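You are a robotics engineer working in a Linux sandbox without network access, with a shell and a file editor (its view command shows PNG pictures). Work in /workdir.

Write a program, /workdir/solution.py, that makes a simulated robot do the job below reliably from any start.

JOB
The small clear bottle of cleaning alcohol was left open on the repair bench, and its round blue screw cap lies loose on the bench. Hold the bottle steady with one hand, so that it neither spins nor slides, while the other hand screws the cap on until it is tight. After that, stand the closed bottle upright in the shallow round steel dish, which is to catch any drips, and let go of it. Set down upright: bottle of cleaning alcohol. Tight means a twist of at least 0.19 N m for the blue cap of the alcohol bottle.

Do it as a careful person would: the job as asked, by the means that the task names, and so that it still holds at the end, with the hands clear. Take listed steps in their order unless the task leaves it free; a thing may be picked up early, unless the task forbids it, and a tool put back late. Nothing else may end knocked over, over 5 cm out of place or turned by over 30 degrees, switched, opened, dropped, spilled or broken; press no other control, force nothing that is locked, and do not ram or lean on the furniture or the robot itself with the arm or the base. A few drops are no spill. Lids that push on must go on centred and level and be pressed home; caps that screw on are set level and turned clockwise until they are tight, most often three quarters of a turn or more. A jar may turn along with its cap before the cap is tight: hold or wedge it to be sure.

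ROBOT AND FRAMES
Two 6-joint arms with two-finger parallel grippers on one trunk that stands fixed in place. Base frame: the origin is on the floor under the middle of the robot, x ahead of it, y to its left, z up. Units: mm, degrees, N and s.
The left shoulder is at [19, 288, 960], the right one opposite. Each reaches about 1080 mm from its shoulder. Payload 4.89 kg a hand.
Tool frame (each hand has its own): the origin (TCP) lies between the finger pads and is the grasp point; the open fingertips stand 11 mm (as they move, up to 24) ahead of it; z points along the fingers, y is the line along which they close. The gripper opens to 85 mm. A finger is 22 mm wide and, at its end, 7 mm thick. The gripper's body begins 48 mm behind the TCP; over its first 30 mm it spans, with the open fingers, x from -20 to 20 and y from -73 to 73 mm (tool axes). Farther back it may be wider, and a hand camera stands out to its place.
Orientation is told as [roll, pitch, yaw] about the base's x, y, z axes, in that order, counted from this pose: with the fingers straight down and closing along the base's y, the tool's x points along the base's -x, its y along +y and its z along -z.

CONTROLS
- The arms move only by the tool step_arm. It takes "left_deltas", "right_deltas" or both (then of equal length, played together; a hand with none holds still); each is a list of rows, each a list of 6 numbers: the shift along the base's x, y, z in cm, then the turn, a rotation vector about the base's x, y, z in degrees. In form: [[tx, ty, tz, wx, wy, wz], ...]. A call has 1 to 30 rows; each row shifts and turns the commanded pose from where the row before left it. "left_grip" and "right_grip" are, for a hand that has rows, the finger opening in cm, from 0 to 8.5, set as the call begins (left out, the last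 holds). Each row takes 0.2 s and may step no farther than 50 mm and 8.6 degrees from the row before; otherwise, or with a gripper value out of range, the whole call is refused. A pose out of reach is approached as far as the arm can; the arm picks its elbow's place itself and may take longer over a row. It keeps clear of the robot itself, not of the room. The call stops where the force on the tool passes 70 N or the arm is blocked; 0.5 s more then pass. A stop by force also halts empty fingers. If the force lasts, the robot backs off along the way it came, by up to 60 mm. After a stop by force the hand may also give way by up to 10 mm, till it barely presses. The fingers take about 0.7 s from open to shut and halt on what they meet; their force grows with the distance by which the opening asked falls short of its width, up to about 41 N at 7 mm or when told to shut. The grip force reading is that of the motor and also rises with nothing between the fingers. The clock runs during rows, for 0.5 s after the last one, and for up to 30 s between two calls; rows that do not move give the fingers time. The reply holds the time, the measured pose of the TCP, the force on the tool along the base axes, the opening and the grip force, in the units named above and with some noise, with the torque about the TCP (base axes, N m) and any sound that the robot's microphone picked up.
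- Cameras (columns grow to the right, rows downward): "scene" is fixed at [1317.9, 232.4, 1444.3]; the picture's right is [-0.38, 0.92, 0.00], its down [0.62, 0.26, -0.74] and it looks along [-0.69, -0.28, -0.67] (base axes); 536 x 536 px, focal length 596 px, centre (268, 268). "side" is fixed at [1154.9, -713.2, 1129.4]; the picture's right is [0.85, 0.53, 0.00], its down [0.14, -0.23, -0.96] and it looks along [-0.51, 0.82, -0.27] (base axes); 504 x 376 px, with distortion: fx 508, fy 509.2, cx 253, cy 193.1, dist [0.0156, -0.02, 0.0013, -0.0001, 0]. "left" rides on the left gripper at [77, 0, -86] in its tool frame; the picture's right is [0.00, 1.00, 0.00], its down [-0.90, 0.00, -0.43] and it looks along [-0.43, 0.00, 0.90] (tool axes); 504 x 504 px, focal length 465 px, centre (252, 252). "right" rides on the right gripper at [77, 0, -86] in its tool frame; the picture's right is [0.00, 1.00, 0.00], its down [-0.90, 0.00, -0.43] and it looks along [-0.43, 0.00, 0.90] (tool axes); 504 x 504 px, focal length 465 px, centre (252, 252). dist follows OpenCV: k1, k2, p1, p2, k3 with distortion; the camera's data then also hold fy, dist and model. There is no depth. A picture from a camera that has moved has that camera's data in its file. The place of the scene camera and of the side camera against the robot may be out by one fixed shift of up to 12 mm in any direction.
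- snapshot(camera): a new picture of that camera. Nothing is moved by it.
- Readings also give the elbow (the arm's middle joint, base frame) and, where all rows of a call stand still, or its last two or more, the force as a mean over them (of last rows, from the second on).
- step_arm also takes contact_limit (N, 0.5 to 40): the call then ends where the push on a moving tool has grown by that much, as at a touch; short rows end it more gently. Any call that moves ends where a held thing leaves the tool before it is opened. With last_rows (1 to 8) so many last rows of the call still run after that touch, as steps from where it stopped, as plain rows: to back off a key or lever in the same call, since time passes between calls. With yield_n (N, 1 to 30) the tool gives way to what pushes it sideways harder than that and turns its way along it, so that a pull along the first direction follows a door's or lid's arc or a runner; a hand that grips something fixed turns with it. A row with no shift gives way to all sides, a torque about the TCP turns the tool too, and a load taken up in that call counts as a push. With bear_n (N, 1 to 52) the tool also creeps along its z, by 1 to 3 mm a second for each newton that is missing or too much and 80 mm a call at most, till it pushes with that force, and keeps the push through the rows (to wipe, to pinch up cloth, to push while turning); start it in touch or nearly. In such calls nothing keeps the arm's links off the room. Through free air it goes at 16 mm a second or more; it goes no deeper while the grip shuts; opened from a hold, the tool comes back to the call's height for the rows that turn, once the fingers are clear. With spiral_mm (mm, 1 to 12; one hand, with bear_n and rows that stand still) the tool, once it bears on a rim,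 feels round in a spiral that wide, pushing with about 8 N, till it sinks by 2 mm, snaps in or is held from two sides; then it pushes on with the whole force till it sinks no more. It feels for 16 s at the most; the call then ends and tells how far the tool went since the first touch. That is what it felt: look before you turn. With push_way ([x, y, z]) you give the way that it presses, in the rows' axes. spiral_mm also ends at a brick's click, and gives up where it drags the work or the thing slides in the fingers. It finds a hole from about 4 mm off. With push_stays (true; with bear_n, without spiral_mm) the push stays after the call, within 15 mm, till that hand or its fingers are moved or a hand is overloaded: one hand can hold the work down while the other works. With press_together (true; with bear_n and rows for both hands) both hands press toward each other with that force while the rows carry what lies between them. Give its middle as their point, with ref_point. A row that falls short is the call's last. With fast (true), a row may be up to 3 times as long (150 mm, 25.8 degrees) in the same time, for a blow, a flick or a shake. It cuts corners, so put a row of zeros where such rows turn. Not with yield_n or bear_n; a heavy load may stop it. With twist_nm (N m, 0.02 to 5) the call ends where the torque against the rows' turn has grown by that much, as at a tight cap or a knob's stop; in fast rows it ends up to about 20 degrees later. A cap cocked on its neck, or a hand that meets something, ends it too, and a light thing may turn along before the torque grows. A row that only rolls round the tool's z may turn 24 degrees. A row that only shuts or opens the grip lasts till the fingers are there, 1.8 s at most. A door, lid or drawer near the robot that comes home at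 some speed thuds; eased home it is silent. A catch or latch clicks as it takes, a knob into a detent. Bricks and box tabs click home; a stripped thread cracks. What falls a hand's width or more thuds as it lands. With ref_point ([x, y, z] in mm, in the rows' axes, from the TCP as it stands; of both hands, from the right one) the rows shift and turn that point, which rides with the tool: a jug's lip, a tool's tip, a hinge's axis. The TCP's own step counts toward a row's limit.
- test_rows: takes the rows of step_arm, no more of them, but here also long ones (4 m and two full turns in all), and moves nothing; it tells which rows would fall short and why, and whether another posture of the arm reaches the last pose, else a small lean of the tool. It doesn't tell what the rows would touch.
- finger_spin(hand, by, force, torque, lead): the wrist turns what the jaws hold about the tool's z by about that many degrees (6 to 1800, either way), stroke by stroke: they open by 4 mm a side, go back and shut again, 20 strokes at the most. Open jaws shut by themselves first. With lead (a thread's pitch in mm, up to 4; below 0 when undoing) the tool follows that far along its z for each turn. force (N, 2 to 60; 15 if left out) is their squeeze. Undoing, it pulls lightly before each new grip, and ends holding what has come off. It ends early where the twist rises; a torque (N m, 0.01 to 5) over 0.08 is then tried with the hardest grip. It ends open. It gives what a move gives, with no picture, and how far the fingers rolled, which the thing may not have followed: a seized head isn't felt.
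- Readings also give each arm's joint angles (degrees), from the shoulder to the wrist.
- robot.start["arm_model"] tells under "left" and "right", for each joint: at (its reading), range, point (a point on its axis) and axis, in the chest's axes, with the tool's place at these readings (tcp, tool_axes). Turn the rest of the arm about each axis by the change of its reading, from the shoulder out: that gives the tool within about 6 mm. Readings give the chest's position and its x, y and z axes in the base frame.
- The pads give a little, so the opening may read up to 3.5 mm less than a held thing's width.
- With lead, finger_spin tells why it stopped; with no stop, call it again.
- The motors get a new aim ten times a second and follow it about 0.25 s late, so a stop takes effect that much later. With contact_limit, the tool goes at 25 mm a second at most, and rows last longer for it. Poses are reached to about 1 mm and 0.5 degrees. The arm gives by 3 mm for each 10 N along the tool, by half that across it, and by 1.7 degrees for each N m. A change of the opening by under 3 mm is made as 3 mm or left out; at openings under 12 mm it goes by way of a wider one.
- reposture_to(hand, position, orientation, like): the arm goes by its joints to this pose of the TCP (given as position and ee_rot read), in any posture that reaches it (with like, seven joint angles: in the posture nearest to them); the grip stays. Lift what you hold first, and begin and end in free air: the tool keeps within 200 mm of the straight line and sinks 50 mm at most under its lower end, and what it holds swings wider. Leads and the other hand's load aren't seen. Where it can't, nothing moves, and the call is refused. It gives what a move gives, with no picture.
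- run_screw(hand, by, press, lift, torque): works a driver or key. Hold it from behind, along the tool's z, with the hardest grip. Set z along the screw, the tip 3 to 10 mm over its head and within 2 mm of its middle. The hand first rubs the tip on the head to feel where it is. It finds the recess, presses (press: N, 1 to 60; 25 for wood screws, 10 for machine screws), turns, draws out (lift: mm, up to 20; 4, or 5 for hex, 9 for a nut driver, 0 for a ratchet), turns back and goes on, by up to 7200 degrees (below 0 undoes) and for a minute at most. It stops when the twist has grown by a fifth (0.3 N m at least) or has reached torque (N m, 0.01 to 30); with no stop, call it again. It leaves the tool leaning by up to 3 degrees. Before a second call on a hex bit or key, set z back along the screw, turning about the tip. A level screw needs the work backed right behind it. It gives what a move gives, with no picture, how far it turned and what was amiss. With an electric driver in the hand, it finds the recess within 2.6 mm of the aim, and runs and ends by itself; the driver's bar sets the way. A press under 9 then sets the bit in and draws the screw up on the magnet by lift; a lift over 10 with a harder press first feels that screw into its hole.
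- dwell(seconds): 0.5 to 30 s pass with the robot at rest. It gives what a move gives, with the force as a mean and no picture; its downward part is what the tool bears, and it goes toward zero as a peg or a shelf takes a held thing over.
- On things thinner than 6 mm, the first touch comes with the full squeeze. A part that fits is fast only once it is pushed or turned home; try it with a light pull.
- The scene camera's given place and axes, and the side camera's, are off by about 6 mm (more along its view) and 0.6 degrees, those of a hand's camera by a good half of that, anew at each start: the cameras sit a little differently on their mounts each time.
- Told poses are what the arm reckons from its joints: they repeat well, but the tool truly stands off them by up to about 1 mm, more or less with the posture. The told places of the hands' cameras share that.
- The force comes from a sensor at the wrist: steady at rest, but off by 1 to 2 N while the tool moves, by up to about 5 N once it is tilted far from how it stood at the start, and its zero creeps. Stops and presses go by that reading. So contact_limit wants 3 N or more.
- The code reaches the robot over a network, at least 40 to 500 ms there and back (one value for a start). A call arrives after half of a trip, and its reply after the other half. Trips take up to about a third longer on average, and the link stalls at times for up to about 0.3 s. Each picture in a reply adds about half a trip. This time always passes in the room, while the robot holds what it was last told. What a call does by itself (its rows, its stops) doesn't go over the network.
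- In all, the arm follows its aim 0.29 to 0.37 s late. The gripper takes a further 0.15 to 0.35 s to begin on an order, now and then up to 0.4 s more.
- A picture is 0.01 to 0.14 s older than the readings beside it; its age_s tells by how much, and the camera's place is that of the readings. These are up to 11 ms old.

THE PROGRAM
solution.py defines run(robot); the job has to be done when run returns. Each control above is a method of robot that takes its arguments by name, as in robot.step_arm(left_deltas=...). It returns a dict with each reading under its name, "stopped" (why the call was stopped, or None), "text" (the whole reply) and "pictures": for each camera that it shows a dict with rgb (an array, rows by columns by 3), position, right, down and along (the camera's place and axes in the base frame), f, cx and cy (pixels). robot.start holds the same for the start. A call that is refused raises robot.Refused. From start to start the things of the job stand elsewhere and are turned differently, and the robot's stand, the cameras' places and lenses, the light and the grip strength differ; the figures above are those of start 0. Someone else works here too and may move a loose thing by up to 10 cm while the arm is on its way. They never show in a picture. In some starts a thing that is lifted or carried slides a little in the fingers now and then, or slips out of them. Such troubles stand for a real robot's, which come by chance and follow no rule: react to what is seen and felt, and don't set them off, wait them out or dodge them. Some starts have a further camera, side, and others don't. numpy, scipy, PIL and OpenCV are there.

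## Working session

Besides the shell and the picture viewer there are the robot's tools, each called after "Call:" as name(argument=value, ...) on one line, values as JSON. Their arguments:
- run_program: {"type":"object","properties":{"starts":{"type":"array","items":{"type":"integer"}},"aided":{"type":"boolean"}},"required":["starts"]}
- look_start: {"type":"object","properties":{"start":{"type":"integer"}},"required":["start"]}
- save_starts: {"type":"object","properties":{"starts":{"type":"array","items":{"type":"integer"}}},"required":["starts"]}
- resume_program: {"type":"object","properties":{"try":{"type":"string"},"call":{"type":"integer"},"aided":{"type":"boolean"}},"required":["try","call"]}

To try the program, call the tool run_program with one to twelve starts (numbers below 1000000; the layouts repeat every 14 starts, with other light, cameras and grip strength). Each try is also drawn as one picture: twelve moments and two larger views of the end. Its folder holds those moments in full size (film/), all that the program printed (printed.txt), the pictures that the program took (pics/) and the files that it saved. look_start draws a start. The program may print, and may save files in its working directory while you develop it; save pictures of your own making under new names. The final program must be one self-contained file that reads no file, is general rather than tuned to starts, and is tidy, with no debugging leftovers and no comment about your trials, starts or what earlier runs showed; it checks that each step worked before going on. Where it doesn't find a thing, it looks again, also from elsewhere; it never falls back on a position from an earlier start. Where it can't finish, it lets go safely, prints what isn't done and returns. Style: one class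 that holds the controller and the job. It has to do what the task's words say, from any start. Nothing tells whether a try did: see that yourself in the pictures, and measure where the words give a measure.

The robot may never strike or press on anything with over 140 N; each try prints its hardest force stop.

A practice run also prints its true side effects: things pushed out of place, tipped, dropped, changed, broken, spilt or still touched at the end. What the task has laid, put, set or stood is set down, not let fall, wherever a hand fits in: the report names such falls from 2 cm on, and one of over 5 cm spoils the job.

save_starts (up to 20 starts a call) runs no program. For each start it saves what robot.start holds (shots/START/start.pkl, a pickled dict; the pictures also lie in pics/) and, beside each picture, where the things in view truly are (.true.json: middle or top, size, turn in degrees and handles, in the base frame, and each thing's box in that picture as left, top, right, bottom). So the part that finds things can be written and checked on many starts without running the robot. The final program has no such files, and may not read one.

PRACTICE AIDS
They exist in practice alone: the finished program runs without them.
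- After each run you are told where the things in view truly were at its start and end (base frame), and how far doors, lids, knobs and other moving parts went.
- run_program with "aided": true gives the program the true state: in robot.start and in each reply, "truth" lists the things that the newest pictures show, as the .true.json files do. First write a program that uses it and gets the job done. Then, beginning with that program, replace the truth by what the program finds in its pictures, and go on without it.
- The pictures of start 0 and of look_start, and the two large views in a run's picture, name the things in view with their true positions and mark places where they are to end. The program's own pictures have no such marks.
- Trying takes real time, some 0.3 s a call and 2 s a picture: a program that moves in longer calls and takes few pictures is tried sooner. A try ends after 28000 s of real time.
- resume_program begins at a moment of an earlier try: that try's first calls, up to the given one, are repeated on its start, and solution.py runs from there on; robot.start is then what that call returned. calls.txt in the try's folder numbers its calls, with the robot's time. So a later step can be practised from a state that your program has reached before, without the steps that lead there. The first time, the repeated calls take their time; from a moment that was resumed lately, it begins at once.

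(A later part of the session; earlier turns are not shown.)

View /workdir/runs/029_start66/film.png

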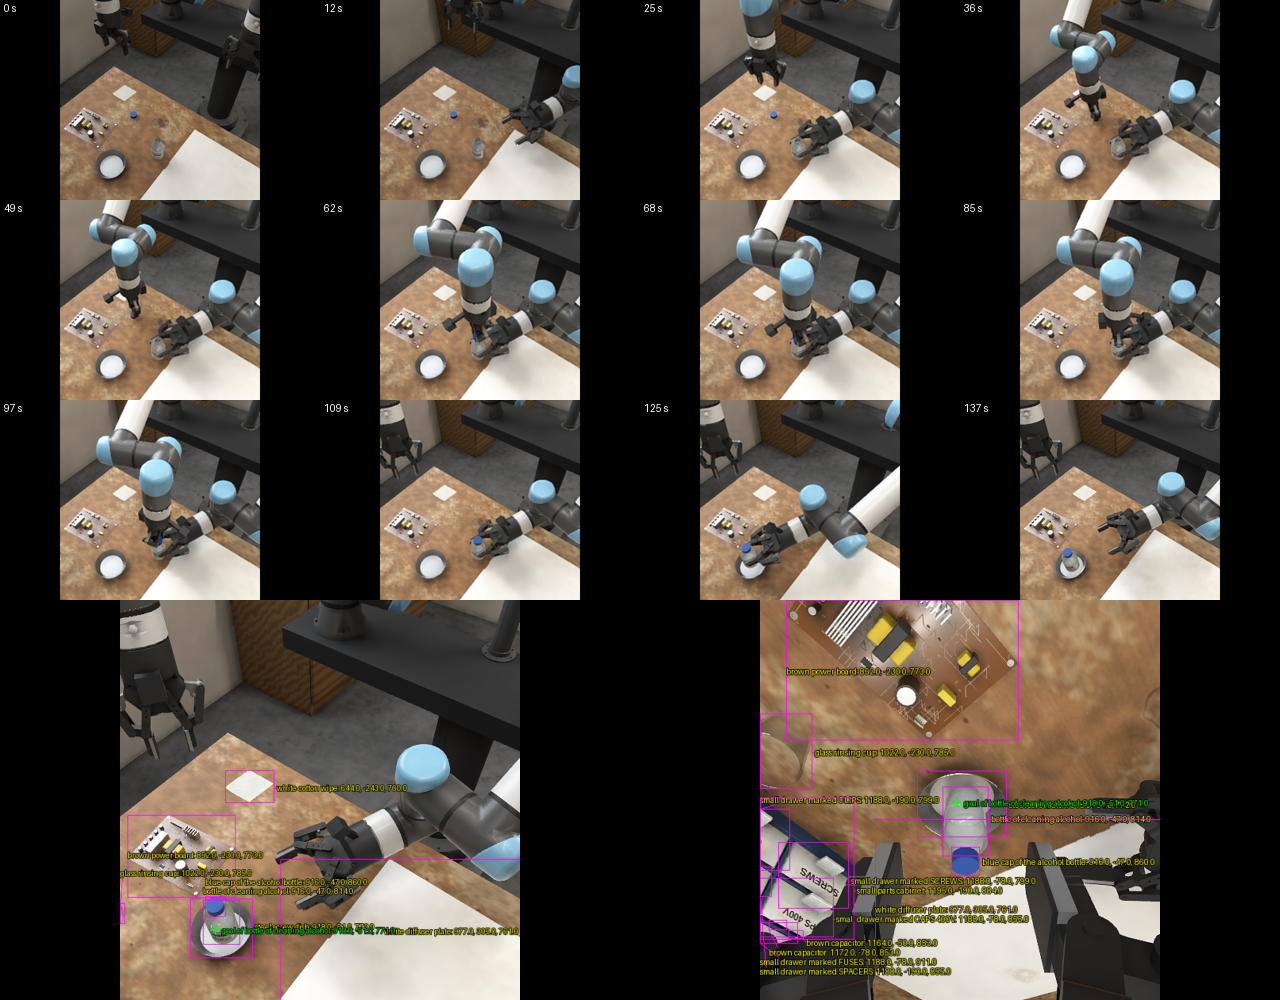

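View /workdir/runs/029_start68/film.png

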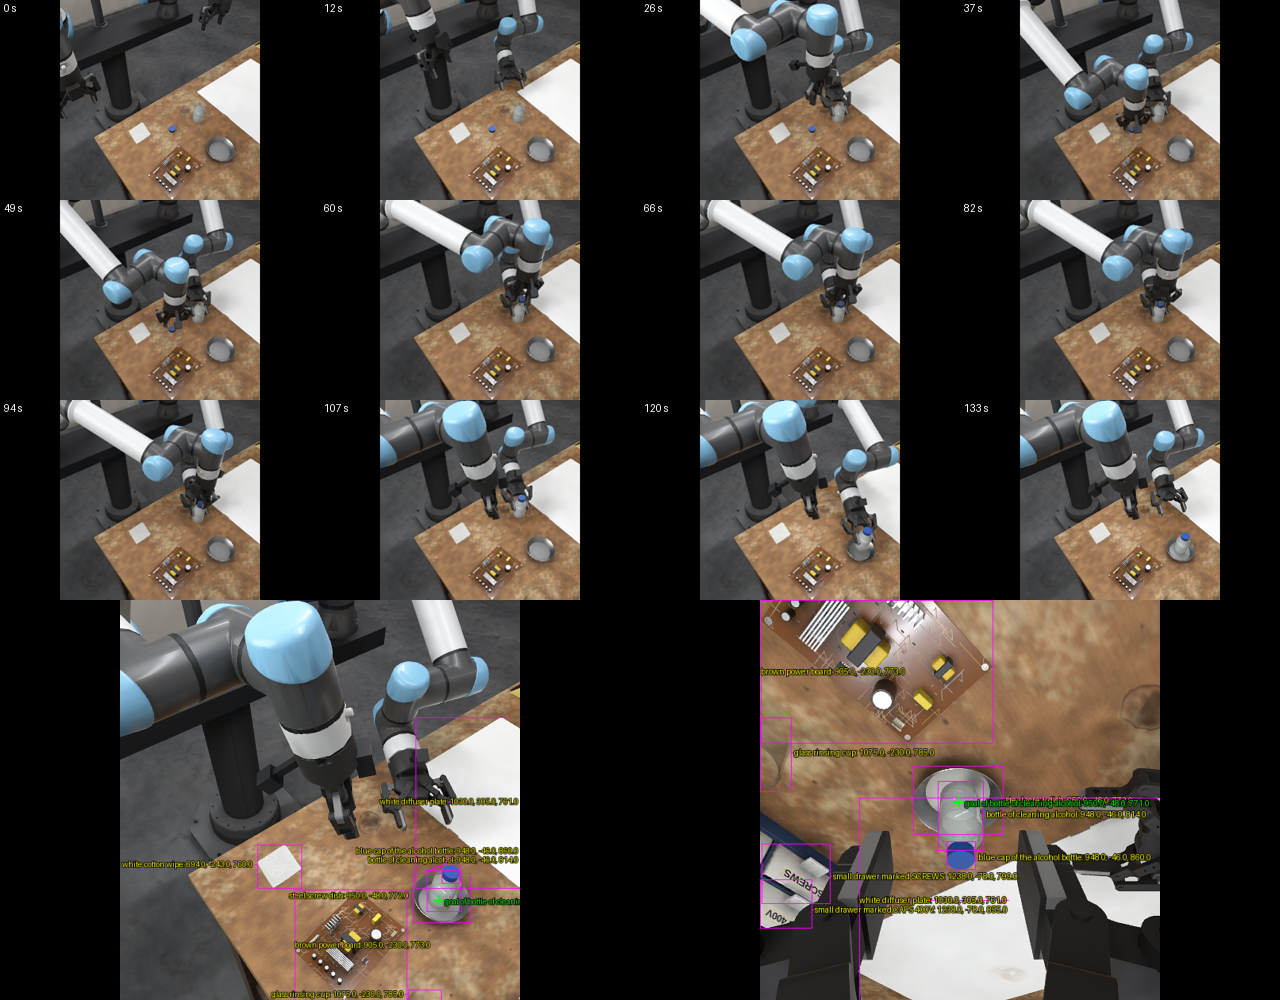

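```bash
cd /workdir; sed -n 1,480p solution.py
```

```text
"""Screws the blue cap onto the alcohol bottle and stands the closed bottle in the steel dish.

The left hand holds the bottle from the side; the right hand sets and turns the cap from above.
Things are found by fitting their outlines to the edges in the pictures. Units: mm, degrees, N, N m.
"""
import itertools

import cv2
import numpy as np
from scipy.spatial.transform import Rotation

UP = np.array([0.0, 0.0, 1.0])
LEVEL = np.array([1.0, 1.0, 0.0])
FINGERS_DOWN = np.diag([-1.0, 1.0, -1.0])

# Axes spread evenly along a golden-angle spiral, from upright to past level.
ATTITUDES = np.array([(np.sqrt(1 - z * z) * np.cos(2.39996 * i), np.sqrt(1 - z * z) * np.sin(2.39996 * i), z)
                      for i, z in enumerate(np.linspace(1, -0.3, 500))])

# Round things: (radius, height) profile from the foot up, inner rings that show from above, least edge match.
BODY = [(21.5, 0.0), (24.0, 2.8), (24.0, 69.3), (12.0, 88.5)]
CAP_ON = [(12.0, 89.4), (14.0, 89.5), (14.0, 102.2)]
OPEN_BOTTLE = {"name": "bottle", "profile": BODY + [(12.0, 100.0)], "rings": [], "match": 0.53}
CLOSED_BOTTLE = {"name": "bottle", "profile": BODY + CAP_ON, "rings": [], "cap_at": 89.5, "match": 0.5}
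CAP = {"name": "cap", "profile": [(14.0, 0.0), (14.0, 12.7)], "rings": [], "cap_at": 0.0, "match": 0.68}
DISH = {"name": "dish", "profile": [(39.5, 0.0), (52.2, 21.5)], "rings": [(38.5, 0.5)], "footless": True, "match": 0.47}

# The same at the fingers, which hide some of them.
OPEN_TOP = {"profile": [(22.2, 72.4), BODY[-1], (12.0, 100.0)], "rings": [(10.9, 100.0)], "footless": True,
            "match": 0.42}
CLOSED_TOP = {**CLOSED_BOTTLE, "profile": [(24.0, 62.0)] + BODY[2:] + CAP_ON, "footless": True, "match": 0.42}
CLOSE_CAP = {**CAP, "match": 0.5}

# Straight edges of an open finger's pad, as (x, y, z) ends in the tool frame.
PAD_EDGES = [((-7.0, 42.5, 11.0), (7.0, 42.5, 11.0)), ((-11.0, 42.5, 7.0), (-11.0, 42.5, -12.0)),
             ((11.0, 43.9, 7.0), (11.0, 43.9, -12.0)), ((11.0, 48.9, 7.0), (11.0, 48.9, -10.0)),
             ((10.0, 43.5, 8.9), (10.0, 48.4, 8.9))]

# Balls (x, y, z, radius) that cover a half-open hand, its camera's view of a cap 50 ahead, the bottle and the dish.
HAND_BALLS = np.array([(0, side * y, z, r) for side in (-1, 1) for y, z, r in
                       ((26, 14, 11), (27, -6, 12), (41, -28, 17), (48, -50, 18), (50, -72, 20))]
                      + [(0, 0, -72, 25), (0, 0, -105, 44), (0, 0, -145, 44), (0, 0, -195, 48), (0, 0, -245, 62),
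                         (-36, 0, -102, 26), (55, 0, -112, 20), (85, 0, -101, 22)], float)
VIEW_BALLS = np.linspace((15, 0, 23, 6), (62, 0, -59, 0), 7)
BOTTLE_BALLS = np.array([(0, 0, 12, 26), (0, 0, 38, 26), (0, 0, 64, 26), (0, 0, 92, 15)], float)
DISH_BALLS = np.array([(40 * np.cos(a), 40 * np.sin(a), 13, 15) for a in np.radians(range(0, 360, 30))])

NECK_TOP = 100.0        # heights over the bottle's foot: its mouth,
CAP_SEATED = 92.2       # the rim of a cap that is set on,
CAP_TIGHT = 89.5        # the rim of a tight cap,
BOTTLE_GRIP = 54.0      # and the left hand's grip
CAP_GRIP = 24.5         # the right TCP over the rim of the cap that it holds
CAP_MIDDLE = 6.35       # over its rim
CAP_OPENING = 45.0
TIPPING = (-35, 55)     # the right hand's leans for giving the cap a quarter turn
CAP_WIDTH = 29.0        # openings that the grippers read on the cap
BOTTLE_WIDTH = 47.0     # and on the bottle
DISH_FLOOR = 4.0
CARRY_HEIGHT = 35.0     # the carried bottle's foot over the bench
BESIDE_DISH = 82.0      # the bottle's middle from the dish's, with room between them
CLEAR_HEIGHT = 215.0    # the right TCP over the bench, where its fingers clear the left hand
LOOKOUT_Z = 1040.0
WRIST = 237.0           # behind the TCP
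WRIST_REACH = 800.0     # of the left wrist from its arm's base, with the hand level
DOWN_REACH = 884.0      # of the right TCP from its arm's base, with the fingers down
TWIST_AIM = 0.30        # well over the 0.19 that counts as tight
TWIST_ENOUGH = 0.23     # where the fingers slip on the cap before that


def unit(v):
    return v / np.maximum(np.linalg.norm(v, axis=-1, keepdims=True), 1e-9)


def project(pic, points):
    """Pixels (..., 2) of base-frame points."""
    d = (points - pic["position"]) @ np.array([pic["right"], pic["down"], pic["along"]]).T
    xy = d[..., :2] / np.maximum(d[..., 2:], 1.0)
    if "dist" in pic:
        r2 = np.minimum((xy ** 2).sum(-1, keepdims=True), 1.0)
        xy = xy * (1 + pic["dist"][0] * r2 + pic["dist"][1] * r2 ** 2)
    return xy * [pic["f"], pic.get("fy", pic["f"])] + [pic["cx"] - 0.5, pic["cy"] - 0.5]


def rays(pic, pixels):
    """Unit directions through the pixels."""
    xy = (np.asarray(pixels, float) + 0.5 - [pic["cx"], pic["cy"]]) / pic["f"]
    return unit(xy[..., :1] * pic["right"] + xy[..., 1:] * pic["down"] + pic["along"])


def sample(image, pixels):
    """Image values at pixels (N, K, 2); zero outside the picture."""
    return cv2.remap(image, pixels.astype(np.float32), None, cv2.INTER_LINEAR)


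def edge_field(pic, blur):
    """Edge directions as doubled angles, scaled to about 1 on a clear edge of any contrast."""
    key = ("edges", blur)
    if key not in pic:
        rgb = pic["rgb"].astype(np.float32)
        r, g, b = cv2.split(rgb * (110.0 / max(float(np.percentile(rgb.mean(2), 60)), 40.0)))
        planes = cv2.GaussianBlur(np.dstack([(r + g + b) / 3, r - b, g - (r + b) / 2]), (0, 0), blur)
        gx, gy = (cv2.Scharr(planes, -1, *d) * float(np.hypot(blur, 1.0) / 32) for d in ((1, 0), (0, 1)))
        field = np.dstack([(gx * gx - gy * gy).sum(2), (2 * gx * gy).sum(2)])
        energy = np.linalg.norm(field, axis=2)
        near = cv2.dilate(energy, np.ones((2 * int(1.5 * blur + 1) + 1,) * 2, np.uint8))
        pic[key] = field / (np.sqrt(energy * near) + 9.0)[..., None]
    return pic[key]


def edge_match(pic, points, tangents, seen, blur):
    """Per row, how much of the curve lies along edges of the picture: about 0 for none, 1 for all."""
    pixels = project(pic, points)
    du, dv = np.moveaxis(project(pic, points + 0.1 * tangents) - pixels, -1, 0)
    length = np.hypot(du, dv) + 1e-9
    field = sample(edge_field(pic, blur), pixels)
    fit = (field[..., 0] * (dv * dv - du * du) - field[..., 1] * 2 * du * dv) / length
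    return (fit * seen).sum(1) / ((length * seen).sum(1) + 1e-9)


def outline(shape, eye, feet, axes, spacing):
    """Points, tangents and visibility of the edges that a round thing shows, for many poses at once."""
    axes = np.broadcast_to(axes, feet.shape)
    to_eye = eye - feet
    height = (to_eye * axes).sum(1, keepdims=True)
    across = to_eye - height * axes
    away = np.maximum(np.linalg.norm(across, axis=1, keepdims=True), 1e-6)
    profile = shape["profile"]
    parts = []
    facing = [np.where(height < profile[0][1], -2.0, 2.0)]
    for (r0, z0), (r1, z1) in zip(profile, profile[1:]):
        cos = (r0 + (r1 - r0) / (z1 - z0) * (height - z0)) / away
        facing.append(cos)
        count = int(np.hypot(r1 - r0, z1 - z0) / spacing)
        t = (np.arange(count) + 0.5) / max(count, 1)
        for side in (-1, 1):
            angle = side * np.arccos(np.clip(cos, -1, 1))
            parts.append((r0 + t * (r1 - r0), z0 + t * (z1 - z0), angle, r1 - r0, z1 - z0, 0.0, np.abs(cos) < 1))
    top_r, top_z = profile[-1]
    for i, (r, z) in list(enumerate(profile + shape["rings"]))[shape.get("footless", False):]:
        angle = np.linspace(0, 2 * np.pi, 4 * int(np.pi * r / spacing / 2 + 1), endpoint=False)
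        cos = np.cos(angle)
        if i < len(profile) - 1:
            seen = (cos > facing[i]) != (cos > facing[i + 1])
        else:
            t = (top_z - z) / np.maximum(height - z, 1.0)
            seen = np.hypot(r * cos * (1 - t) + t * away, r * np.sin(angle) * (1 - t)) < top_r + 0.01
        parts.append((r, z, angle, 0.0, 0.0, 1.0, seen))
    columns = [np.concatenate(column, axis=1) for column in zip(*(np.broadcast_arrays(*p) for p in parts))]
    r, z, angle, dr, dz, dt, seen = (column[:, columns[-1].any(0), None] for column in columns)
    e1, e3 = unit(across)[:, None], axes[:, None]
    e2 = np.cross(e3, e1)
    radial, around = np.cos(angle) * e1 + np.sin(angle) * e2, np.cos(angle) * e2 - np.sin(angle) * e1
    return feet[:, None] + r * radial + z * e3, unit(dr * radial + dz * e3 + dt * around), seen[..., 0]


def grid(*counts):
    """All whole-numbered steps from -count to count along each axis."""
    return np.array(list(itertools.product(*(range(-int(n), int(n) + 1) for n in counts))), float)


def climb(score, pose, steps, blur):
    """Pattern search from coarse to sharp edges; steps holds the pose changes that move the outline by a pixel."""
    moves = grid(*[1] * len(steps)) @ steps
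    while True:
        for size in (0.7 * blur, 0.35 * blur) if blur > 1 else (0.5, 0.25, 0.12):
            for _ in range(10):
                best = int(score(pose + moves * size, blur).argmax())
                if best == len(moves) // 2:
                    break
                pose = pose + moves[best] * size
        if blur <= 1:
            return pose
        blur /= 2


def camera_shift(pic, tcp, axes):
    """How far a hand's camera truly sits from its told place (tool axes), from the pads of the open fingers."""
    points, tangents = [], []
    for (a, b), side in itertools.product(np.array(PAD_EDGES), (-1, 1)):
        line = np.linspace(a, b, int(np.linalg.norm(b - a) / 0.7)) * [1, side, 1]
        points.append(line)
        tangents.append(np.broadcast_to(unit(line[-1] - line[0]), line.shape))
    points, tangents = tcp + np.concatenate(points) @ axes.T, np.concatenate(tangents) @ axes.T

    def score(shifts, blur):
        return edge_match(pic, points - shifts[:, None], tangents, 1.0, blur)

    steps = np.array([pic["right"], pic["down"], 2.2 * pic["along"]]) * 0.24
    shifts = grid(10, 10, 8) @ steps * 4
    shift = climb(score, shifts[score(shifts, 4).argmax()], steps, 2)
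    return axes.T @ shift, float(score(shift[None], 1)[0])


def extent(shape):
    """Height of a shape's middle, and its largest distance from that middle."""
    r, z = np.array(shape["profile"]).T
    middle = (z[0] + z[-1]) / 2
    return middle, float(np.hypot(r, z - middle).max())


def distinct_best(poses, scores, apart, count):
    """Indices of the best poses, none closer to a better one than apart."""
    chosen = []
    for i in np.argsort(-scores)[:400]:
        if all(np.linalg.norm(poses[i] - poses[other]) > apart for other in chosen):
            chosen.append(i)
        if len(chosen) == count:
            break
    return chosen


def locate(pic, shape, foot, across, depth, axis=UP, lean_ways=()):
    """Fits a round thing whose foot is within across (sideways) and depth (along the view) of foot.

    Its axis may lean towards each of lean_ways. Returns match, foot and axis.
    """
    middle, size = extent(shape)
    view = foot + middle * axis - pic["position"]
    distance = np.linalg.norm(view)
    pixel = distance / pic["f"]
    sideways = unit(np.cross(view, pic["down"]))
    steps = np.zeros((3 + len(lean_ways), 6))
    steps[:3, :3] = np.array([sideways, np.cross(unit(view), sideways), view / size]) * pixel
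    steps[3:, 3:] = np.reshape(lean_ways, (-1, 3)) * 1.5 * pixel / size

    def place(poses):
        axes = unit(poses[:, 3:])
        return poses[:, :3] - middle * axes, axes

    def score(poses, blur):
        spacing = max(size / 14, 1.2 * blur * pixel)
        return edge_match(pic, *outline(shape, pic["position"], *place(poses), spacing), blur)

    reach = np.array([across, across, depth * size / distance]) / pixel
    blur = 2
    while np.prod(2 * reach / (1.3 * blur) + 1) > 6000:
        blur *= 2
    cells = grid(*np.round(reach / (1.3 * blur)))
    first, stride = np.r_[foot + middle * axis, axis], steps[:3] * 1.3 * blur
    seeds = cells[distinct_best(cells, score(first + cells @ stride, blur), 1.9, 4)]
    fits = np.array([climb(score, first + seed @ stride, steps, blur) for seed in seeds])
    # A thin wall shows two edges, so the best fit may still lie one wall's thickness off.
    nearby = fits[score(fits, 1).argmax()] + grid(5, 5, 3) @ steps[:3] * 1.3
    best = climb(score, nearby[score(nearby, 1).argmax()], steps, 1)[None]
    feet, axes = place(best)
    return float(score(best, 1)[0]), feet[0], axes[0]


def colour_mask(pic, colour):
    """Where the picture is "blue" like the cap, "bluish" like the cap in shade, or "grey" like steel or plastic."""
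    if colour not in pic:
        r, g, b = cv2.split(cv2.GaussianBlur(pic["rgb"].astype(np.float32), (0, 0), 1.0) + 4.0)
        blue = (b > 1.3 * g) & (b > 1.55 * r)
        masks = {"blue": blue, "bluish": (b > 1.17 * g) & (b > 1.3 * r), "grey": (r < 1.5 * b) & ~blue & (g > 35)}
        pic.update({name: mask.astype(np.float32) for name, mask in masks.items()})
    return pic[colour]


def share_inside(pic, colour, shape, foot, axis, scales=(0.2, 0.5, 0.8)):
    """Share of a colour on scaled copies of a thing's outline."""
    points, _, seen = outline(shape, pic["position"], foot[None], axis, 4.0)
    centre = foot + extent(shape)[0] * axis
    copies = centre + (points[seen] - centre) * np.array(scales)[:, None, None]
    return float(sample(colour_mask(pic, colour), project(pic, copies)).mean())


def right_colours(pic, shape, foot, axis):
    """Whether a fitted thing is blue where its cap is, or else mostly grey."""
    if "cap_at" in shape:
        return share_inside(pic, "bluish", CAP, foot + shape["cap_at"] * axis, axis) > 0.65
    return share_inside(pic, "grey", shape, foot, axis) > 0.5


def orient_cap(pic, foot, axis):
    """The cap's rim and its axis from rim to top; the end that faces the camera is open if it shows an inner ring."""
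    middle = foot + CAP_MIDDLE * axis
    facing = axis * np.sign(axis @ (pic["position"] - middle))
    turns = Rotation.from_rotvec(np.outer(np.radians(range(0, 360, 8)), facing))
    around = turns.apply(unit(np.cross(facing, pic["down"])))
    ring = middle + CAP_MIDDLE * facing + 12.2 * around
    axis = -facing if edge_match(pic, ring[None], np.cross(facing, around)[None], 1.0, 1)[0] > 0.4 else facing
    return middle - CAP_MIDDLE * axis, axis


def in_work_area(points):
    return (points[..., 0] > 300) & (np.linalg.norm(points[..., :2], axis=-1) < 1200)


def find_standing(pic, shape, bench, near):
    """Fits of a grey thing that stands on the bench, near a known place or anywhere in the picture."""
    middle, size = extent(shape)
    ways = rays(pic, np.argwhere(cv2.blur(colour_mask(pic, "grey"), (9, 9))[::3, ::3] > 0.4)[:, ::-1] * 3)
    ways = ways[ways[:, 2] < -0.15]
    feet = pic["position"] + ways * (bench + middle - pic["position"][2]) / ways[:, 2:] - middle * UP
    feet = feet[in_work_area(feet)]
    guesses = [] if near is None else [near]
    if len(feet):
        scores = np.concatenate([edge_match(pic, *outline(shape, pic["position"], part, UP, size / 6), 2)
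                                 for part in np.array_split(feet, 1 + len(feet) // 4000)])
        guesses += list(feet[distinct_best(feet, scores, 30.0, 3)])
    fits = []
    for guess in guesses:
        distance = np.linalg.norm(guess - pic["position"])
        match, foot, _ = locate(pic, shape, guess, 0.012 * distance, 0.02 * distance)
        view = foot + middle * UP - pic["position"]
        if abs(foot[2] - bench) < max(20.0, -0.08 * view[2]):
            # The dish's size tells its distance less well than the height of the bench does.
            fits.append((match, foot + view * (bench - foot[2]) / view[2] * (shape is DISH), UP))
    return fits


def fit_any_attitude(pic, shape, way, distance):
    """Fits the cap or the closed bottle, however it lies, where the cap is seen along way at about this distance."""
    height = shape["cap_at"] + CAP_MIDDLE
    size = extent(shape)[1]

    def refine(middle, axis):
        across = unit(np.cross(axis, [0.6, 0.8, 0.001]))
        return locate(pic, shape, middle - height * axis, 2.5, 0.06 * distance, axis, (across, np.cross(axis, across)))

    # The cap's end may mirror the bench, which puts its middle off that of the blue spot, along its axis.
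    attitudes = ATTITUDES * np.sign(-ATTITUDES @ way)[:, None] if shape is CAP else ATTITUDES
    middles = np.vstack([pic["position"] + share * distance * way + off * attitudes
                         for share in np.linspace(0.7, 1.15, 7) for off in (0.0, 3.0)])
    axes = np.tile(attitudes, (14, 1))
    scores = edge_match(pic, *outline(shape, pic["position"], middles - height * axes, axes, size / 12),
                        2 if size * pic["f"] / distance < 40 else 4)
    fits = [refine(middles[i], axes[i]) for i in distinct_best(axes, scores, 0.3, 4)]
    _, foot, axis = max(fits, key=lambda fit: fit[0])
    fits.append(refine(foot + height * axis, axis - 2 * (axis @ way) * way))  # its mirror image looks much the same
    return max(fits, key=lambda fit: fit[0])


def find_by_cap(pic, shape, near):
    """Fits of the cap or the closed bottle: upright near a known place, and at each blue spot of the cap's shape."""
    fits = [] if near is None else [locate(pic, shape, near, 8.0, 12.0)]
    blue = cv2.morphologyEx(colour_mask(pic, "blue"), cv2.MORPH_OPEN, np.ones((3, 3))).astype(np.uint8)
    _, _, boxes, centres = cv2.connectedComponentsWithStats(blue)
    for (left, top, wide, high, area), centre in zip(boxes[1:], centres[1:]):
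        cut_off = min(left, top, blue.shape[1] - left - wide, blue.shape[0] - top - high) == 0
        if cut_off or area < 60 or area < 0.45 * wide * high or max(wide, high) > 2.6 * min(wide, high):
            continue
        way = rays(pic, centre)
        distance = pic["f"] * np.sqrt(650.0 / area / (way @ pic["along"]) ** 3)
        middle = pic["position"] + distance * way
        if not in_work_area(pic["position"] + 0.85 * distance * way):
            continue
        fit = locate(pic, shape, middle - (shape["cap_at"] + CAP_MIDDLE) * UP, 3.0, 0.2 * distance)
        if fit[0] < shape["match"] + 0.2:
            turned = fit_any_attitude(pic, shape, way, distance)
            fit = turned if turned[0] > fit[0] + 0.05 else fit
        if share_inside(pic, "blue", CAP, fit[1] + shape["cap_at"] * fit[2], fit[2], (1.6, 1.9)) < 0.4:
            fits.append(fit)
    return fits


def direction(heading):
    return np.array([np.cos(np.radians(heading)), np.sin(np.radians(heading)), 0.0])


def heading_of(way):
    return float(np.degrees(np.arctan2(way[1], way[0])))


def level_distance(a, b):
    return float(np.linalg.norm((a - b) * LEVEL))


def lean(axis):
    return float(np.degrees(np.arccos(np.clip(axis[2], -1.0, 1.0))))


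def upright(cap_axis):
    return lean(cap_axis) < 30


def side_axes(heading, dip=11.0):
    """Tool axes for fingers that point along heading and a little down, with the camera on top."""
    return Rotation.from_euler("xyz", [0, dip - 90, heading], degrees=True).as_matrix() @ np.diag([1.0, -1.0, -1.0])


def down_axes(yaw, pitch=0.0):
    return Rotation.from_euler("xyz", [0, pitch, yaw], degrees=True).as_matrix() @ FINGERS_DOWN


def grip_point(foot, heading):
    """Where the left TCP holds a bottle that stands at foot."""
    return foot + BOTTLE_GRIP * UP - 4.0 * direction(heading)


def cap_place(rim, axis):
    """Where the rim of an upright cap would be that has the same middle."""
    return rim + CAP_MIDDLE * (axis - UP)


def placed(balls, origin, axes=np.eye(3)):
    return np.c_[origin + balls[:, :3] @ axes.T, balls[:, 3]]


def gap(balls, others):
    apart = np.linalg.norm(balls[:, None, :3] - others[:, :3], axis=2)
    return float((apart - balls[:, 3:] - others[:, 3]).min())


class BottleCapper:
    """The controller and the job. A step that cannot be done raises RuntimeError."""

    def __init__(self, robot):
        self.robot = robot
        self.state = dict(robot.start)
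        self.fixed_cameras = [name for name in ("scene", "side") if name in robot.start["pictures"]]
        self.arm_base = {hand: (robot.start["chest position"] + np.array(model["point"][0])) * LEVEL
                         for hand, model in robot.start["arm_model"].items()}
        self.camera_fit = {hand: (np.zeros(3), 0.0) for hand in self.arm_base}
        self.bench = self.bottle = self.cap = self.dish = None
        self.cap_axis = UP
        self.cap_home = None    # where the cap first lay: a free spot for setting it down
        self.righting = False   # whether the cap has been put there to be turned the right way up
        self.bad_footing = []   # where the right fingertips met something above the bench
        self.blind_yaws = []    # the right hand's turns at which its camera lost the cap
        self.closed = False

    # Moving

    def call(self, control, **arguments):
        reply = getattr(self.robot, control)(**arguments)
        self.state.update(reply)
        return reply

    def position(self, hand):
        return np.array(self.state[hand + "_position"], float)

    def axes(self, hand):
        return Rotation.from_euler("xyz", self.state[hand + "_ee_rot"], degrees=True).as_matrix() @ FINGERS_DOWN

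    def heading(self):
        """Where the left fingers point."""
        return heading_of(self.axes("left")[:, 2])

    def yaw(self):
        """The right hand's turn about the vertical, counted through the wrist's whole range."""
        joints = self.state["right_joint angles"]
        return joints[0] - joints[6]

    def holds(self, hand, width=None):
        """Whether the fingers squeeze something, or something of this width."""
        opening = self.state[hand + "_gripper_width"]
        return self.state[hand + "_gripper_force"] > 8 and (opening > 10 if width is None else abs(opening - width) < 3)

    def step(self, hand, rows, **options):
        """Plays the rows and a resting one; returns why they were stopped, or None."""
        rows = [[float(value) for value in row] for row in rows] + [[0.0] * 6]
        for first in range(0, len(rows), 30):
            stop = self.call("step_arm", **{hand + "_deltas": rows[first:first + 30]}, **options)["stopped"]
            if stop:
                return stop
        return None

    def move(self, hand, position, axes=None, stride=35.0, **options):
        """Goes straight to a pose; tells whether it got there without a stop."""
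        shift = position - self.position(hand)
        turn = np.zeros(3) if axes is None else Rotation.from_matrix(axes @ self.axes(hand).T).as_rotvec(degrees=True)
        count = int(np.ceil(max(np.linalg.norm(shift) / stride, np.linalg.norm(turn) / 8, 1)))
        stop = self.step(hand, [np.r_[shift / 10, turn] / count] * count, **options)
        return not stop and np.linalg.norm(position - self.position(hand)) < 4

    def rise(self, hand, height):
        """Goes straight up to at least this height over the bench."""
        for _ in range(2):
            missing = self.bench + height - self.position(hand)[2]
            if missing > 3:
                self.move(hand, self.position(hand) + missing * UP)

    def touch_down(self, hand, distance):
        """Lowers the hand gently by up to distance; tells whether it met something."""
        count = int(np.ceil(max(distance, 3.0) / 3))
        return bool(self.step(hand, [[0, 0, -0.3, 0, 0, 0]] * count, contact_limit=4))

    def roll(self, yaw):
        """Turns the right hand about the vertical; tells whether it got there without a stop."""
```

```bash
cd /workdir; sed -n 480,970p solution.py
```

```text
        """Turns the right hand about the vertical; tells whether it got there without a stop."""
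        turn = yaw - self.yaw()
        count = int(np.ceil(abs(turn) / (20 if lean(-self.axes("right")[:, 2]) < 6 else 8)))
        stop = self.step("right", [[0, 0, 0, 0, 0, turn / count]] * count) if abs(turn) > 1 else None
        return not stop and abs(yaw - self.yaw()) < 5

    def grip(self, hand, opening):
        if opening == 0 or abs(self.state[hand + "_gripper_width"] - opening) > 2:
            self.step(hand, [[0] * 6], **{hand + "_grip": opening / 10})

    def within_reach(self, point):
        """The point, drawn in towards the right arm's base as far as needed."""
        out = (point - self.arm_base["right"]) * LEVEL
        return point - unit(out) * max(np.linalg.norm(out) - DOWN_REACH, 0.0)

    def hover(self, place, yaw):
        """Takes the right hand over a place, passing above the left hand."""
        self.rise("right", CLEAR_HEIGHT)
        self.move("right", self.within_reach(np.r_[place[:2], self.bench + CLEAR_HEIGHT]), down_axes(self.yaw()))
        return self.roll(yaw)

    def watch(self, place, heading):
        """Aims the right hand's camera at a place on the bench, from high up and from the side."""
        position = self.within_reach(np.r_[(place - 195 * direction(heading))[:2], LOOKOUT_Z])
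        if self.bench is not None:
            self.rise("right", CLEAR_HEIGHT)
        if abs(self.yaw() - heading) > 60:
            self.roll(heading)
        if np.linalg.norm(position - self.position("right")) > 30 or abs(self.yaw() - heading) > 10:
            self.move("right", position, down_axes(heading, -15))

    # Looking

    def look(self, camera):
        """A new picture; a hand's camera is put right by what it shows of its own open fingers."""
        pic = dict(self.call("snapshot", camera=camera)["pictures"][camera])
        if camera in self.camera_fit:
            if self.camera_fit[camera][1] < 0.7 and self.state[camera + "_gripper_width"] > 84:
                fit = camera_shift(pic, self.position(camera), self.axes(camera))
                if fit[1] > max(self.camera_fit[camera][1], 0.5):
                    self.camera_fit[camera] = fit
            pic["position"] = pic["position"] + self.axes(camera) @ self.camera_fit[camera][0]
        return pic

    def sight(self, camera, shape, near=None):
        """Foot and axis of a thing on the bench in a new picture, near the given place or elsewhere; else None."""
        pic = self.look(camera)
        fits = find_by_cap(pic, shape, near) if "cap_at" in shape else find_standing(pic, shape, self.bench, near)
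        for match, foot, axis in sorted(fits, key=lambda fit: -fit[0]):
            doubt = max(0.1 * np.linalg.norm(foot - pic["position"]), 40.0)
            on_bench = in_work_area(foot) and (self.bench is None or abs(foot[2] - self.bench) < doubt)
            least = 0.45 if camera in self.fixed_cameras else shape["match"]
            if shape is DISH and near is not None and level_distance(foot, near) < 12:
                least = 0.36  # the hand and the bottle may hide much of it
            if match > least and on_bench and right_colours(pic, shape, foot, axis):
                return orient_cap(pic, foot, axis) if shape is CAP else (foot, axis)
        return None

    def search(self, shape, last=None):
        """Looks with the hands' cameras: at its last place, where the fixed cameras see it, all over the bench."""
        for camera in ("left", "right") if shape is OPEN_BOTTLE else ("right", "left"):
            seen = self.sight(camera, shape, last)
            if seen:
                return seen
        hints = [self.sight(camera, shape) for camera in self.fixed_cameras]
        places = [] if last is None else [last]
        places += [hint[0] for hint in hints if hint]
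        places += [np.array([x, y, 0.0]) for x, y in ((680, -120), (900, -120), (950, 120), (700, 120), (550, 0))]
        for heading, place in itertools.product((35, 80), places):
            self.watch(place, heading)
            seen = self.sight("right", shape)
            if seen:
                return seen
        raise RuntimeError(f"the {shape['name']} is nowhere to be seen on the bench")

    def fit_close(self, camera, shape, foot, spread=7.0):
        """Foot and axis of a thing that is expected at the fingers, or None if it isn't there."""
        pic = self.look(camera)
        lean_ways = () if shape is OPEN_TOP else (direction(self.heading()), direction(self.heading() + 90))
        match, foot, axis = locate(pic, shape, foot, spread, spread, UP, lean_ways)
        return (foot, axis) if match > shape["match"] and right_colours(pic, shape, foot, axis) else None

    def survey(self):
        """Turns the left hand level, and finds the things and the height of the bench."""
        orientation = Rotation.from_matrix(side_axes(-28, 20) @ FINGERS_DOWN.T).as_euler("xyz", degrees=True)
        self.call("reposture_to", hand="left", position=[540, 220, LOOKOUT_Z - 20], orientation=orientation.tolist(),
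                  like=[15, 30, 0, 100, 30, -80, 0])
        self.watch(self.search(CAP)[0], 25)
        self.cap = self.cap_home = cap_place(*self.search(CAP))
        self.bench = self.cap[2]
        self.bottle = self.search(OPEN_BOTTLE)[0]
        self.bench = (self.cap[2] + self.bottle[2]) / 2
        self.dish = self.search(DISH)[0]

    # Planning

    def cap_yaw(self, foot, heading):
        """The right hand's best turn for working at the cap with the bottle held at foot, and the room it leaves."""
        others = np.vstack([placed(HAND_BALLS, grip_point(foot, heading), side_axes(heading)),
                            placed(BOTTLE_BALLS, foot), placed(DISH_BALLS, self.dish), *self.bad_footing])
        way_down = np.vstack([placed(HAND_BALLS, height * UP, FINGERS_DOWN) for height in range(25, 176, 25)]
                             + [placed(VIEW_BALLS, 50 * UP, FINGERS_DOWN)])
        yaws = range(-120, 181, 10)
        if not upright(self.cap_axis) and not upright(-self.cap_axis):
            yaws = range(int(heading_of(self.cap_axis) + 120) % 180 - 120, 181, 180)
        options = []
        for yaw in yaws:
            room = straight = gap(placed(way_down, self.cap, down_axes(yaw) @ FINGERS_DOWN), others)
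            for axes in (down_axes(yaw, pitch) for pitch in TIPPING if self.righting):
                spare = DOWN_REACH + 14 - level_distance(self.cap - WRIST * axes[:, 2], self.arm_base["right"])
                hand = np.vstack([placed(HAND_BALLS, self.cap + height * UP, axes) for height in (25, 55, 90)])
                room = min(room, spare, gap(hand, others))
            drawback = 0.02 * abs((yaw - heading + 90) % 180 - 90) + 8 * sum(abs(yaw - y) < 35 for y in self.blind_yaws)
            options.append((straight > 3, min(room, 25.0) - drawback, room, yaw))
        *_, room, yaw = max(options)
        return yaw, room

    def plan(self):
        """Where and from which side the left hand best holds the bottle, so that the right hand can work."""
        radial = heading_of(self.bottle - self.arm_base["left"])
        held = self.holds("left")
        headings = [self.heading()] * held + [radial + turn for turn in (0, -12, -24, -36, -48, 12, 24)]
        shifts = [np.zeros(3)] + [far * direction(way) for far in range(20, 161, 20) for way in (180, 220, 140, 95)]
        options = []
        for shift, (rank, heading) in itertools.product(shifts[:1] if self.closed else shifts, enumerate(headings)):
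            path = np.linspace(self.bottle, self.bottle + shift, 5)
            grips = [grip_point(foot, heading) for foot in path]
            flaws = [max(level_distance(grip - WRIST * direction(heading), self.arm_base["left"]) for grip in grips)
                     - WRIST_REACH,
                     6 - min(gap(placed(HAND_BALLS, grip, side_axes(heading)), placed(DISH_BALLS, self.dish))
                             for grip in [grips[0] - 50 * direction(heading)] + grips)]
            if not self.closed:
                # Towards the robot and to its right, the bench counts as free only up to the bottle and the cap.
                flaws += [level_distance(path[-1], self.arm_base["right"]) - DOWN_REACH + 2 * (not held),
                          (5 if held and not options else 12) - self.cap_yaw(path[-1], heading)[1],
                          *(np.minimum(self.cap_home + [0, 55, 0], self.bottle) - 15 - path[-1])[:2]]
                for thing, room in ((self.cap, 50.0), (self.cap_home, 50.0), (self.dish, 88.0)):
                    apart = [level_distance(foot, thing) for foot in path]
                    flaws.append(min(room, apart[0] - 2) - min(apart))
            flaw = sum(max(value, 0.0) for value in flaws)
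            options.append((20 * flaw + np.linalg.norm(shift) + 3 * rank, len(options), path[-1], heading))
            if flaw == 0:
                break
        return min(options)[2:]

    # The bottle in the left hand

    def hold_bottle(self):
        """Closes in on the bottle from the side, looking again at every stage, and grips it."""
        shape = CLOSED_BOTTLE if self.closed else OPEN_BOTTLE
        for _ in range(6):
            heading = self.plan()[1]
            for back, up in ((170, 100), (125, 10), (70, 0)):
                stage = grip_point(self.bottle, heading) - back * direction(heading) + up * UP
                self.move("left", stage, side_axes(heading))
                seen = self.sight("left", shape, self.bottle)
                if not seen or level_distance(seen[0], self.bottle) > 20 or lean(seen[1]) > 10:
                    break
                self.bottle = seen[0]
            else:
                if self.grip_bottle(heading):
                    return
            self.rise("left", BOTTLE_GRIP + 100)
            self.find_bottle()
        raise RuntimeError("the bottle could not be gripped")

    def find_bottle(self):
        self.bottle, axis = self.search(CLOSED_BOTTLE if self.closed else OPEN_BOTTLE, self.bottle)
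        if lean(axis) > 10:
            raise RuntimeError("the bottle has fallen over")

    def grip_bottle(self, heading):
        """Moves the open fingers round the bottle and shuts them; tells whether they hold it."""
        top = CLOSED_TOP if self.closed else OPEN_TOP
        self.move("left", grip_point(self.bottle, heading), side_axes(heading), stride=15.0)
        seen = self.fit_close("left", top, self.bottle, 12.0)
        if not seen:
            return False
        if np.linalg.norm(grip_point(seen[0], heading) - self.position("left")) > 1.5:
            self.move("left", grip_point(seen[0], heading), side_axes(heading), stride=8.0)
        self.grip("left", 0)
        seen = self.fit_close("left", top, seen[0])
        if not seen or not self.holds("left", BOTTLE_WIDTH):
            self.grip("left", 85)
            return False
        self.bottle = seen[0]
        if not self.closed:
            self.bench = self.bottle[2]
        return True

    def regrip_bottle(self):
        """Lets the bottle stand free for a moment and grips it afresh."""
        self.grip("left", 85)
        if not self.grip_bottle(self.heading()):
            self.rise("left", BOTTLE_GRIP + 100)
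            self.find_bottle()
            self.hold_bottle()

    def shift_bottle(self, place, heading):
        """Moves the open bottle a hair above the bench to a better place, stopping early if it slides in the grip."""
        start, turn = self.position("left"), heading - self.heading()
        shift = (grip_point(place, heading) - start) * LEVEL
        held = self.move("left", start + 4 * UP, stride=4.0)
        count = int(np.ceil(max(np.linalg.norm(shift) / 14, abs(turn) / 12)))
        for share in np.arange(1, count + 1) / count:
            axes = side_axes(heading - (1 - share) * turn)
            held = held and self.move("left", start + 4 * UP + share * shift, axes, stride=7.0)
            expected = self.position("left") - grip_point(np.zeros(3), self.heading())
            seen = self.fit_close("left", OPEN_TOP, expected, 12.0)
            self.bottle = np.r_[(seen[0] if seen else expected)[:2], self.bench]
            if not (held and seen and level_distance(seen[0], expected) < 4):
                break
        if self.holds("left"):
            self.touch_down("left", 9)
        self.regrip_bottle()

    # The cap in the right hand

    def pick_cap(self):
        """Takes the cap off the bench, or does the next thing that this needs; tells whether it is held upright."""
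        self.cap = cap_place(*self.search(CAP, self.cap))
        self.righting &= not upright(self.cap_axis) and level_distance(self.cap, self.cap_home) < 50
        place, heading = self.plan()
        if level_distance(place, self.bottle) > 1 or abs(heading - self.heading()) > 1:
            self.watch(self.cap, 25)
            self.shift_bottle(place, heading)
            return False
        self.righting &= self.cap_yaw(self.bottle, heading)[1] >= 3
        yaw, room = self.cap_yaw(self.bottle, heading)
        if room < 3:
            raise RuntimeError("there is no room for the hand round the cap")
        self.grip("right", CAP_OPENING)
        if self.approach_cap(yaw):
            if self.righting and not upright(self.cap_axis):
                self.tip_cap(yaw)
            elif self.grip_cap(yaw) and upright(self.cap_axis):
                return True
        self.rise("right", CLEAR_HEIGHT)
        return False

    def approach_cap(self, yaw):
        """Comes down over the cap, looking again on the way; tells whether it lies where and how it was expected."""
        self.hover(self.cap, yaw)
        for height in (120, 50):
            self.move("right", self.cap + height * UP, down_axes(yaw))
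            seen = self.sight("right", CAP, self.cap)
            if not seen:
                self.blind_yaws.append(yaw)
            if not seen or level_distance(cap_place(*seen), self.cap) > 10:
                return False
            self.cap = cap_place(*seen)
        expected, self.cap_axis = self.cap_axis, seen[1]
        return abs(expected @ self.cap_axis) > 0.95 and abs(lean(expected) - lean(self.cap_axis)) < 30

    def grip_cap(self, yaw):
        """Feels for the bench with the fingertips on either side of the cap, and shuts them just above it."""
        if not (self.move("right", self.cap + 42 * UP, down_axes(yaw)) and self.touch_down("right", 28)):
            return False
        if self.position("right")[2] > self.cap[2] + CAP_GRIP + 0.5:
            self.bad_footing.append(placed(HAND_BALLS[[0, 5]], self.position("right"), self.axes("right")))
            return False
        self.move("right", self.position("right") + 3 * UP)
        self.grip("right", 0)
        if not self.holds("right", CAP_WIDTH):
            self.grip("right", CAP_OPENING)
        return self.holds("right")

    def tip_cap(self, yaw):
        """Gives the cap a quarter turn: the hand takes it leaning one way and sets it down leaning the other."""
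        sense = -1 if self.cap_axis @ direction(yaw) > 0.5 else 1
        taking, leaving = (down_axes(yaw, pitch) for pitch in TIPPING[::sense])
        way = sense * direction(yaw)
        # The cap is taken so far to one side of the pads that it reaches below them after the turn.
        over = self.cap + 40 * UP - (8.0 if upright(-self.cap_axis) else 16.0) * way
        if (self.move("right", over + 50 * UP, taking) and self.move("right", over, taking)
                and self.touch_down("right", 36)):
            self.move("right", self.position("right") + 2.5 * UP)
            self.grip("right", 0)
            if self.move("right", over, stride=7.0) and self.move("right", over + 28 * way, leaving):
                self.cap_axis = leaving @ taking.T @ self.cap_axis
            self.touch_down("right", 32)
            self.grip("right", CAP_OPENING)
        self.rise("right", 90)
        self.move("right", self.position("right") + 40 * UP, down_axes(yaw))

    def bring_cap(self):
        """Carries the cap over the bottle's mouth from the side, past the left camera; tells whether it got there."""
        heading = self.heading()
        over_mouth = self.bottle + (NECK_TOP + CAP_GRIP + 22) * UP
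        lifted = np.r_[self.position("right")[:2], over_mouth[2]]
        behind = (over_mouth - lifted) @ direction(heading)
        yaw = heading + 180 * (self.yaw() > heading + 90)
        return (self.move("right", lifted, stride=25.0)
                and (behind < 10 or self.move("right", lifted + behind * direction(heading), stride=25.0))
                and self.roll(yaw) and self.move("right", over_mouth, down_axes(yaw), stride=25.0))

    def set_cap(self):
        """Lines the held cap up with the mouth by the left hand's camera, and sets it on level."""
        aim = self.bottle + (NECK_TOP + 6.5) * UP
        self.move("right", aim + CAP_GRIP * UP, stride=5.0, contact_limit=4)
        rim = self.position("right") - CAP_GRIP * UP
        for _ in range(5):
            seen = self.holds("right", CAP_WIDTH) and self.fit_close("left", CLOSE_CAP, rim, 10.0)
            if not seen:
                return
            rim, axis = seen
            if level_distance(rim, aim) < 0.9 and lean(axis) < 2:
                break
            righting = Rotation.from_rotvec(np.cross(axis, UP) * (lean(axis) > 1.5))
            self.move("right", aim + righting.apply(self.position("right") - rim),
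                      righting.as_matrix() @ self.axes("right"), stride=5.0)
            rim = aim
        if self.touch_down("right", rim[2] - self.bottle[2] - CAP_SEATED + 4):
            self.grip("right", CAP_OPENING)

    def put_cap_back(self):
        """Sets a cap that is in the hand down where it first lay, turned so that it can be righted if it needs that."""
        self.righting = not upright(self.cap_axis)
        self.cap, self.cap_axis = self.cap_home, -UP if self.righting else UP
        yaw = self.cap_yaw(self.bottle, self.heading())[0]
        self.hover(self.cap, yaw)
        self.move("right", self.cap + (CAP_GRIP + 20) * UP, down_axes(yaw))
        if self.holds("right"):
            self.touch_down("right", 26)
        self.grip("right", CAP_OPENING)
        self.rise("right", CLEAR_HEIGHT)

    def grip_on_neck(self, rim, yaw):
        """Grips the cap on the bottle with the fingers centred round it; tells whether they hold it."""
        self.grip("right", CAP_OPENING)
        turned = self.roll(yaw) if level_distance(self.position("right"), rim) < 5 else self.hover(rim, yaw)
        seen = (turned and self.move("right", rim + CAP_GRIP * UP, down_axes(yaw))
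                and self.fit_close("right", CLOSE_CAP, rim, 5.0))
        if not seen or not self.move("right", np.r_[seen[0][:2], rim[2] + CAP_GRIP]):
            return False
        self.grip("right", 0)
        if not self.holds("right", CAP_WIDTH):
            self.grip("right", CAP_OPENING)
        return self.holds("right")

    def twist(self):
        return self.call("dwell", seconds=0.5)["right_ft_torque"][2]

    def screw(self, rim):
        """Turns the cap clockwise, gripping anew where the wrist runs out; tells whether it got tight."""
        loose = rim[2] - self.bottle[2] > CAP_SEATED - 0.7
        for _ in range(4):
            rest = self.twist()
            if not self.grip_on_neck(rim, self.state["right_joint angles"][0] + 160):
                return False
            start = self.yaw()
            if loose and self.step("right", [[0, 0, 0, 0, 0, -8]] * 29, bear_n=3, twist_nm=0.15):
                if start - self.yaw() < 120:  # it binds too early, so the thread is crossed: back it off
                    self.step("right", [[0, 0, 0, 0, 0, 8]] * int((start - self.yaw()) / 8 + 2), bear_n=3)
                    return False
            loose, twists = False, [0.0]
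            while (self.holds("right") and self.holds("left", BOTTLE_WIDTH) and len(twists) < 70
                   and self.state["right_joint angles"][6] < 160
                   and twists[-1] < TWIST_AIM and min(twists[-6:]) < TWIST_ENOUGH):
                self.step("right", [[0, 0, 0, 0, 0, -2.5]] * 2 + [[0] * 6], bear_n=3)
                twists.append(self.state["right_ft_torque"][2] - rest)
            under_load = self.twist()
            self.grip("right", CAP_OPENING)
            if under_load - self.twist() > TWIST_ENOUGH:
                return True
        return False

    def close_bottle(self):
        """Goes on from wherever the cap is, on the bench, in the hand or on the neck, until it is tight."""
        tight = False
        for _ in range(24):
            if self.holds("right"):
                self.put_cap_back()
            on_neck = self.fit_close("left", CLOSE_CAP, self.bottle + (CAP_SEATED + 2) * UP)
            if not on_neck:
                self.check_bottle()
                if self.pick_cap() and self.bring_cap():
                    self.set_cap()
                continue
            rim, axis = on_neck
            height = rim[2] - self.bottle[2]
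            level = lean(axis) < 3.5 and height < CAP_SEATED + 1.5
            if tight and level and height < CAP_TIGHT + 1.5:
                self.closed = True
                return
            if level:
                tight = self.screw(rim)
                self.grip("right", CAP_OPENING)
                self.roll(self.heading())
            elif self.grip_on_neck(rim, self.heading()):
                self.set_cap()
        raise RuntimeError("the cap did not go on tight")

    def check_bottle(self):
        """Makes sure that the open bottle is still in the left hand, with its mouth where it is thought to be."""
        seen = self.holds("left", BOTTLE_WIDTH) and self.fit_close("left", OPEN_TOP, self.bottle)
        if not seen or np.linalg.norm(seen[0] - self.bottle) > 2:
            self.rise("right", CLEAR_HEIGHT)
            self.regrip_bottle()

    # The bottle into the dish

    def held_foot(self):
        """The foot of the closed bottle in the left hand, however far it has slid down; None if it isn't held."""
        firm = self.position("left") - grip_point(np.zeros(3), self.heading())
        for slide in (0, 20, 40):
            seen = self.holds("left") and self.fit_close("left", CLOSE_CAP, firm + (CAP_TIGHT - slide) * UP, 12.0)
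            if seen:
                return seen[0] - CAP_TIGHT * seen[1]
        return None

    def carry(self):
        """Takes the bottle over the dish, watching both; ends early where the bottle has to be gripped afresh.

        It crosses the rim sideways, so that the pads keep the bottle from tipping should it slide down onto the rim.
        """
        for _ in range(14):
            heading = heading_of(self.dish - self.arm_base["left"])
            bearing = (heading_of(self.bottle - self.dish) - heading + 180) % 360 - 180
            goal = self.dish + BESIDE_DISH * direction(heading + np.copysign(np.clip(abs(bearing), 70, 110), bearing))
            if level_distance(self.bottle, goal) < 12 or level_distance(self.bottle, self.dish) < BESIDE_DISH - 8:
                goal = self.dish
            lift = (self.bench + CARRY_HEIGHT - self.bottle[2]) * UP
            share = 0.0 if lift[2] > 4 else min(100 / max(level_distance(self.bottle, goal), 1.0), 1.0)
            self.move("left", self.position("left") + lift + share * (goal - self.bottle) * LEVEL,
                      side_axes(share * heading + (1 - share) * self.heading()), stride=8.0)
            foot = self.held_foot()
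            if foot is None:
                return
            self.bottle = foot
            self.dish = (self.sight("right", DISH, self.dish) or [self.dish])[0]
            apart = level_distance(foot, self.dish)
            slid = np.linalg.norm(grip_point(foot, self.heading()) - self.position("left")) > 12
            if apart < (12 if slid else 4) or (slid and apart > BESIDE_DISH - 8):
                return

    def set_bottle_down(self):
        """Lowers a held bottle until it stands, lets go and draws the hand back."""
        if self.holds("left"):
            self.touch_down("left", self.position("left")[2] - BOTTLE_GRIP - self.bench + 5)
        self.grip("left", 85)
        way = direction(self.heading())
        self.bottle = np.r_[(self.position("left") + 4 * way)[:2], self.bench + DISH_FLOOR / 2]
        self.move("left", self.position("left") - 60 * way + 5 * UP, stride=15.0)
        self.move("left", self.position("left") - 65 * way + 25 * UP)

    def stand_in_dish(self):
        for _ in range(12):
            self.watch(self.dish, 55)
            self.dish = self.search(DISH, self.dish)[0]
            self.watch(self.dish, 55)
            self.carry()
            self.set_bottle_down()
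            self.find_bottle()
            self.dish = (self.sight("right", DISH, self.dish) or self.search(DISH))[0]
            if level_distance(self.bottle, self.dish) < 15:
                return
            self.rise("left", BOTTLE_GRIP + 100)
            self.hold_bottle()
        raise RuntimeError("the bottle did not come to stand in the dish")

    # The job

    def let_go(self):
        """Sets down whatever the hands still hold, and takes them clear."""
        if self.holds("right"):
            self.put_cap_back()
        if self.bench is not None:
            self.rise("right", CLEAR_HEIGHT)
        if self.holds("left"):
            self.set_bottle_down()

    def run(self):
        try:
            self.survey()
            self.hold_bottle()
            self.close_bottle()
            self.stand_in_dish()
            print("Done: the cap is tight and the bottle stands in the dish.")
        except (RuntimeError, self.robot.Refused) as trouble:
            undone = "the bottle is not in the dish" if self.closed else "the bottle is neither closed nor in the dish"
            print(f"Not done: {undone} ({trouble}).")
            self.let_go()


def run(robot):
    BottleCapper(robot).run()
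```

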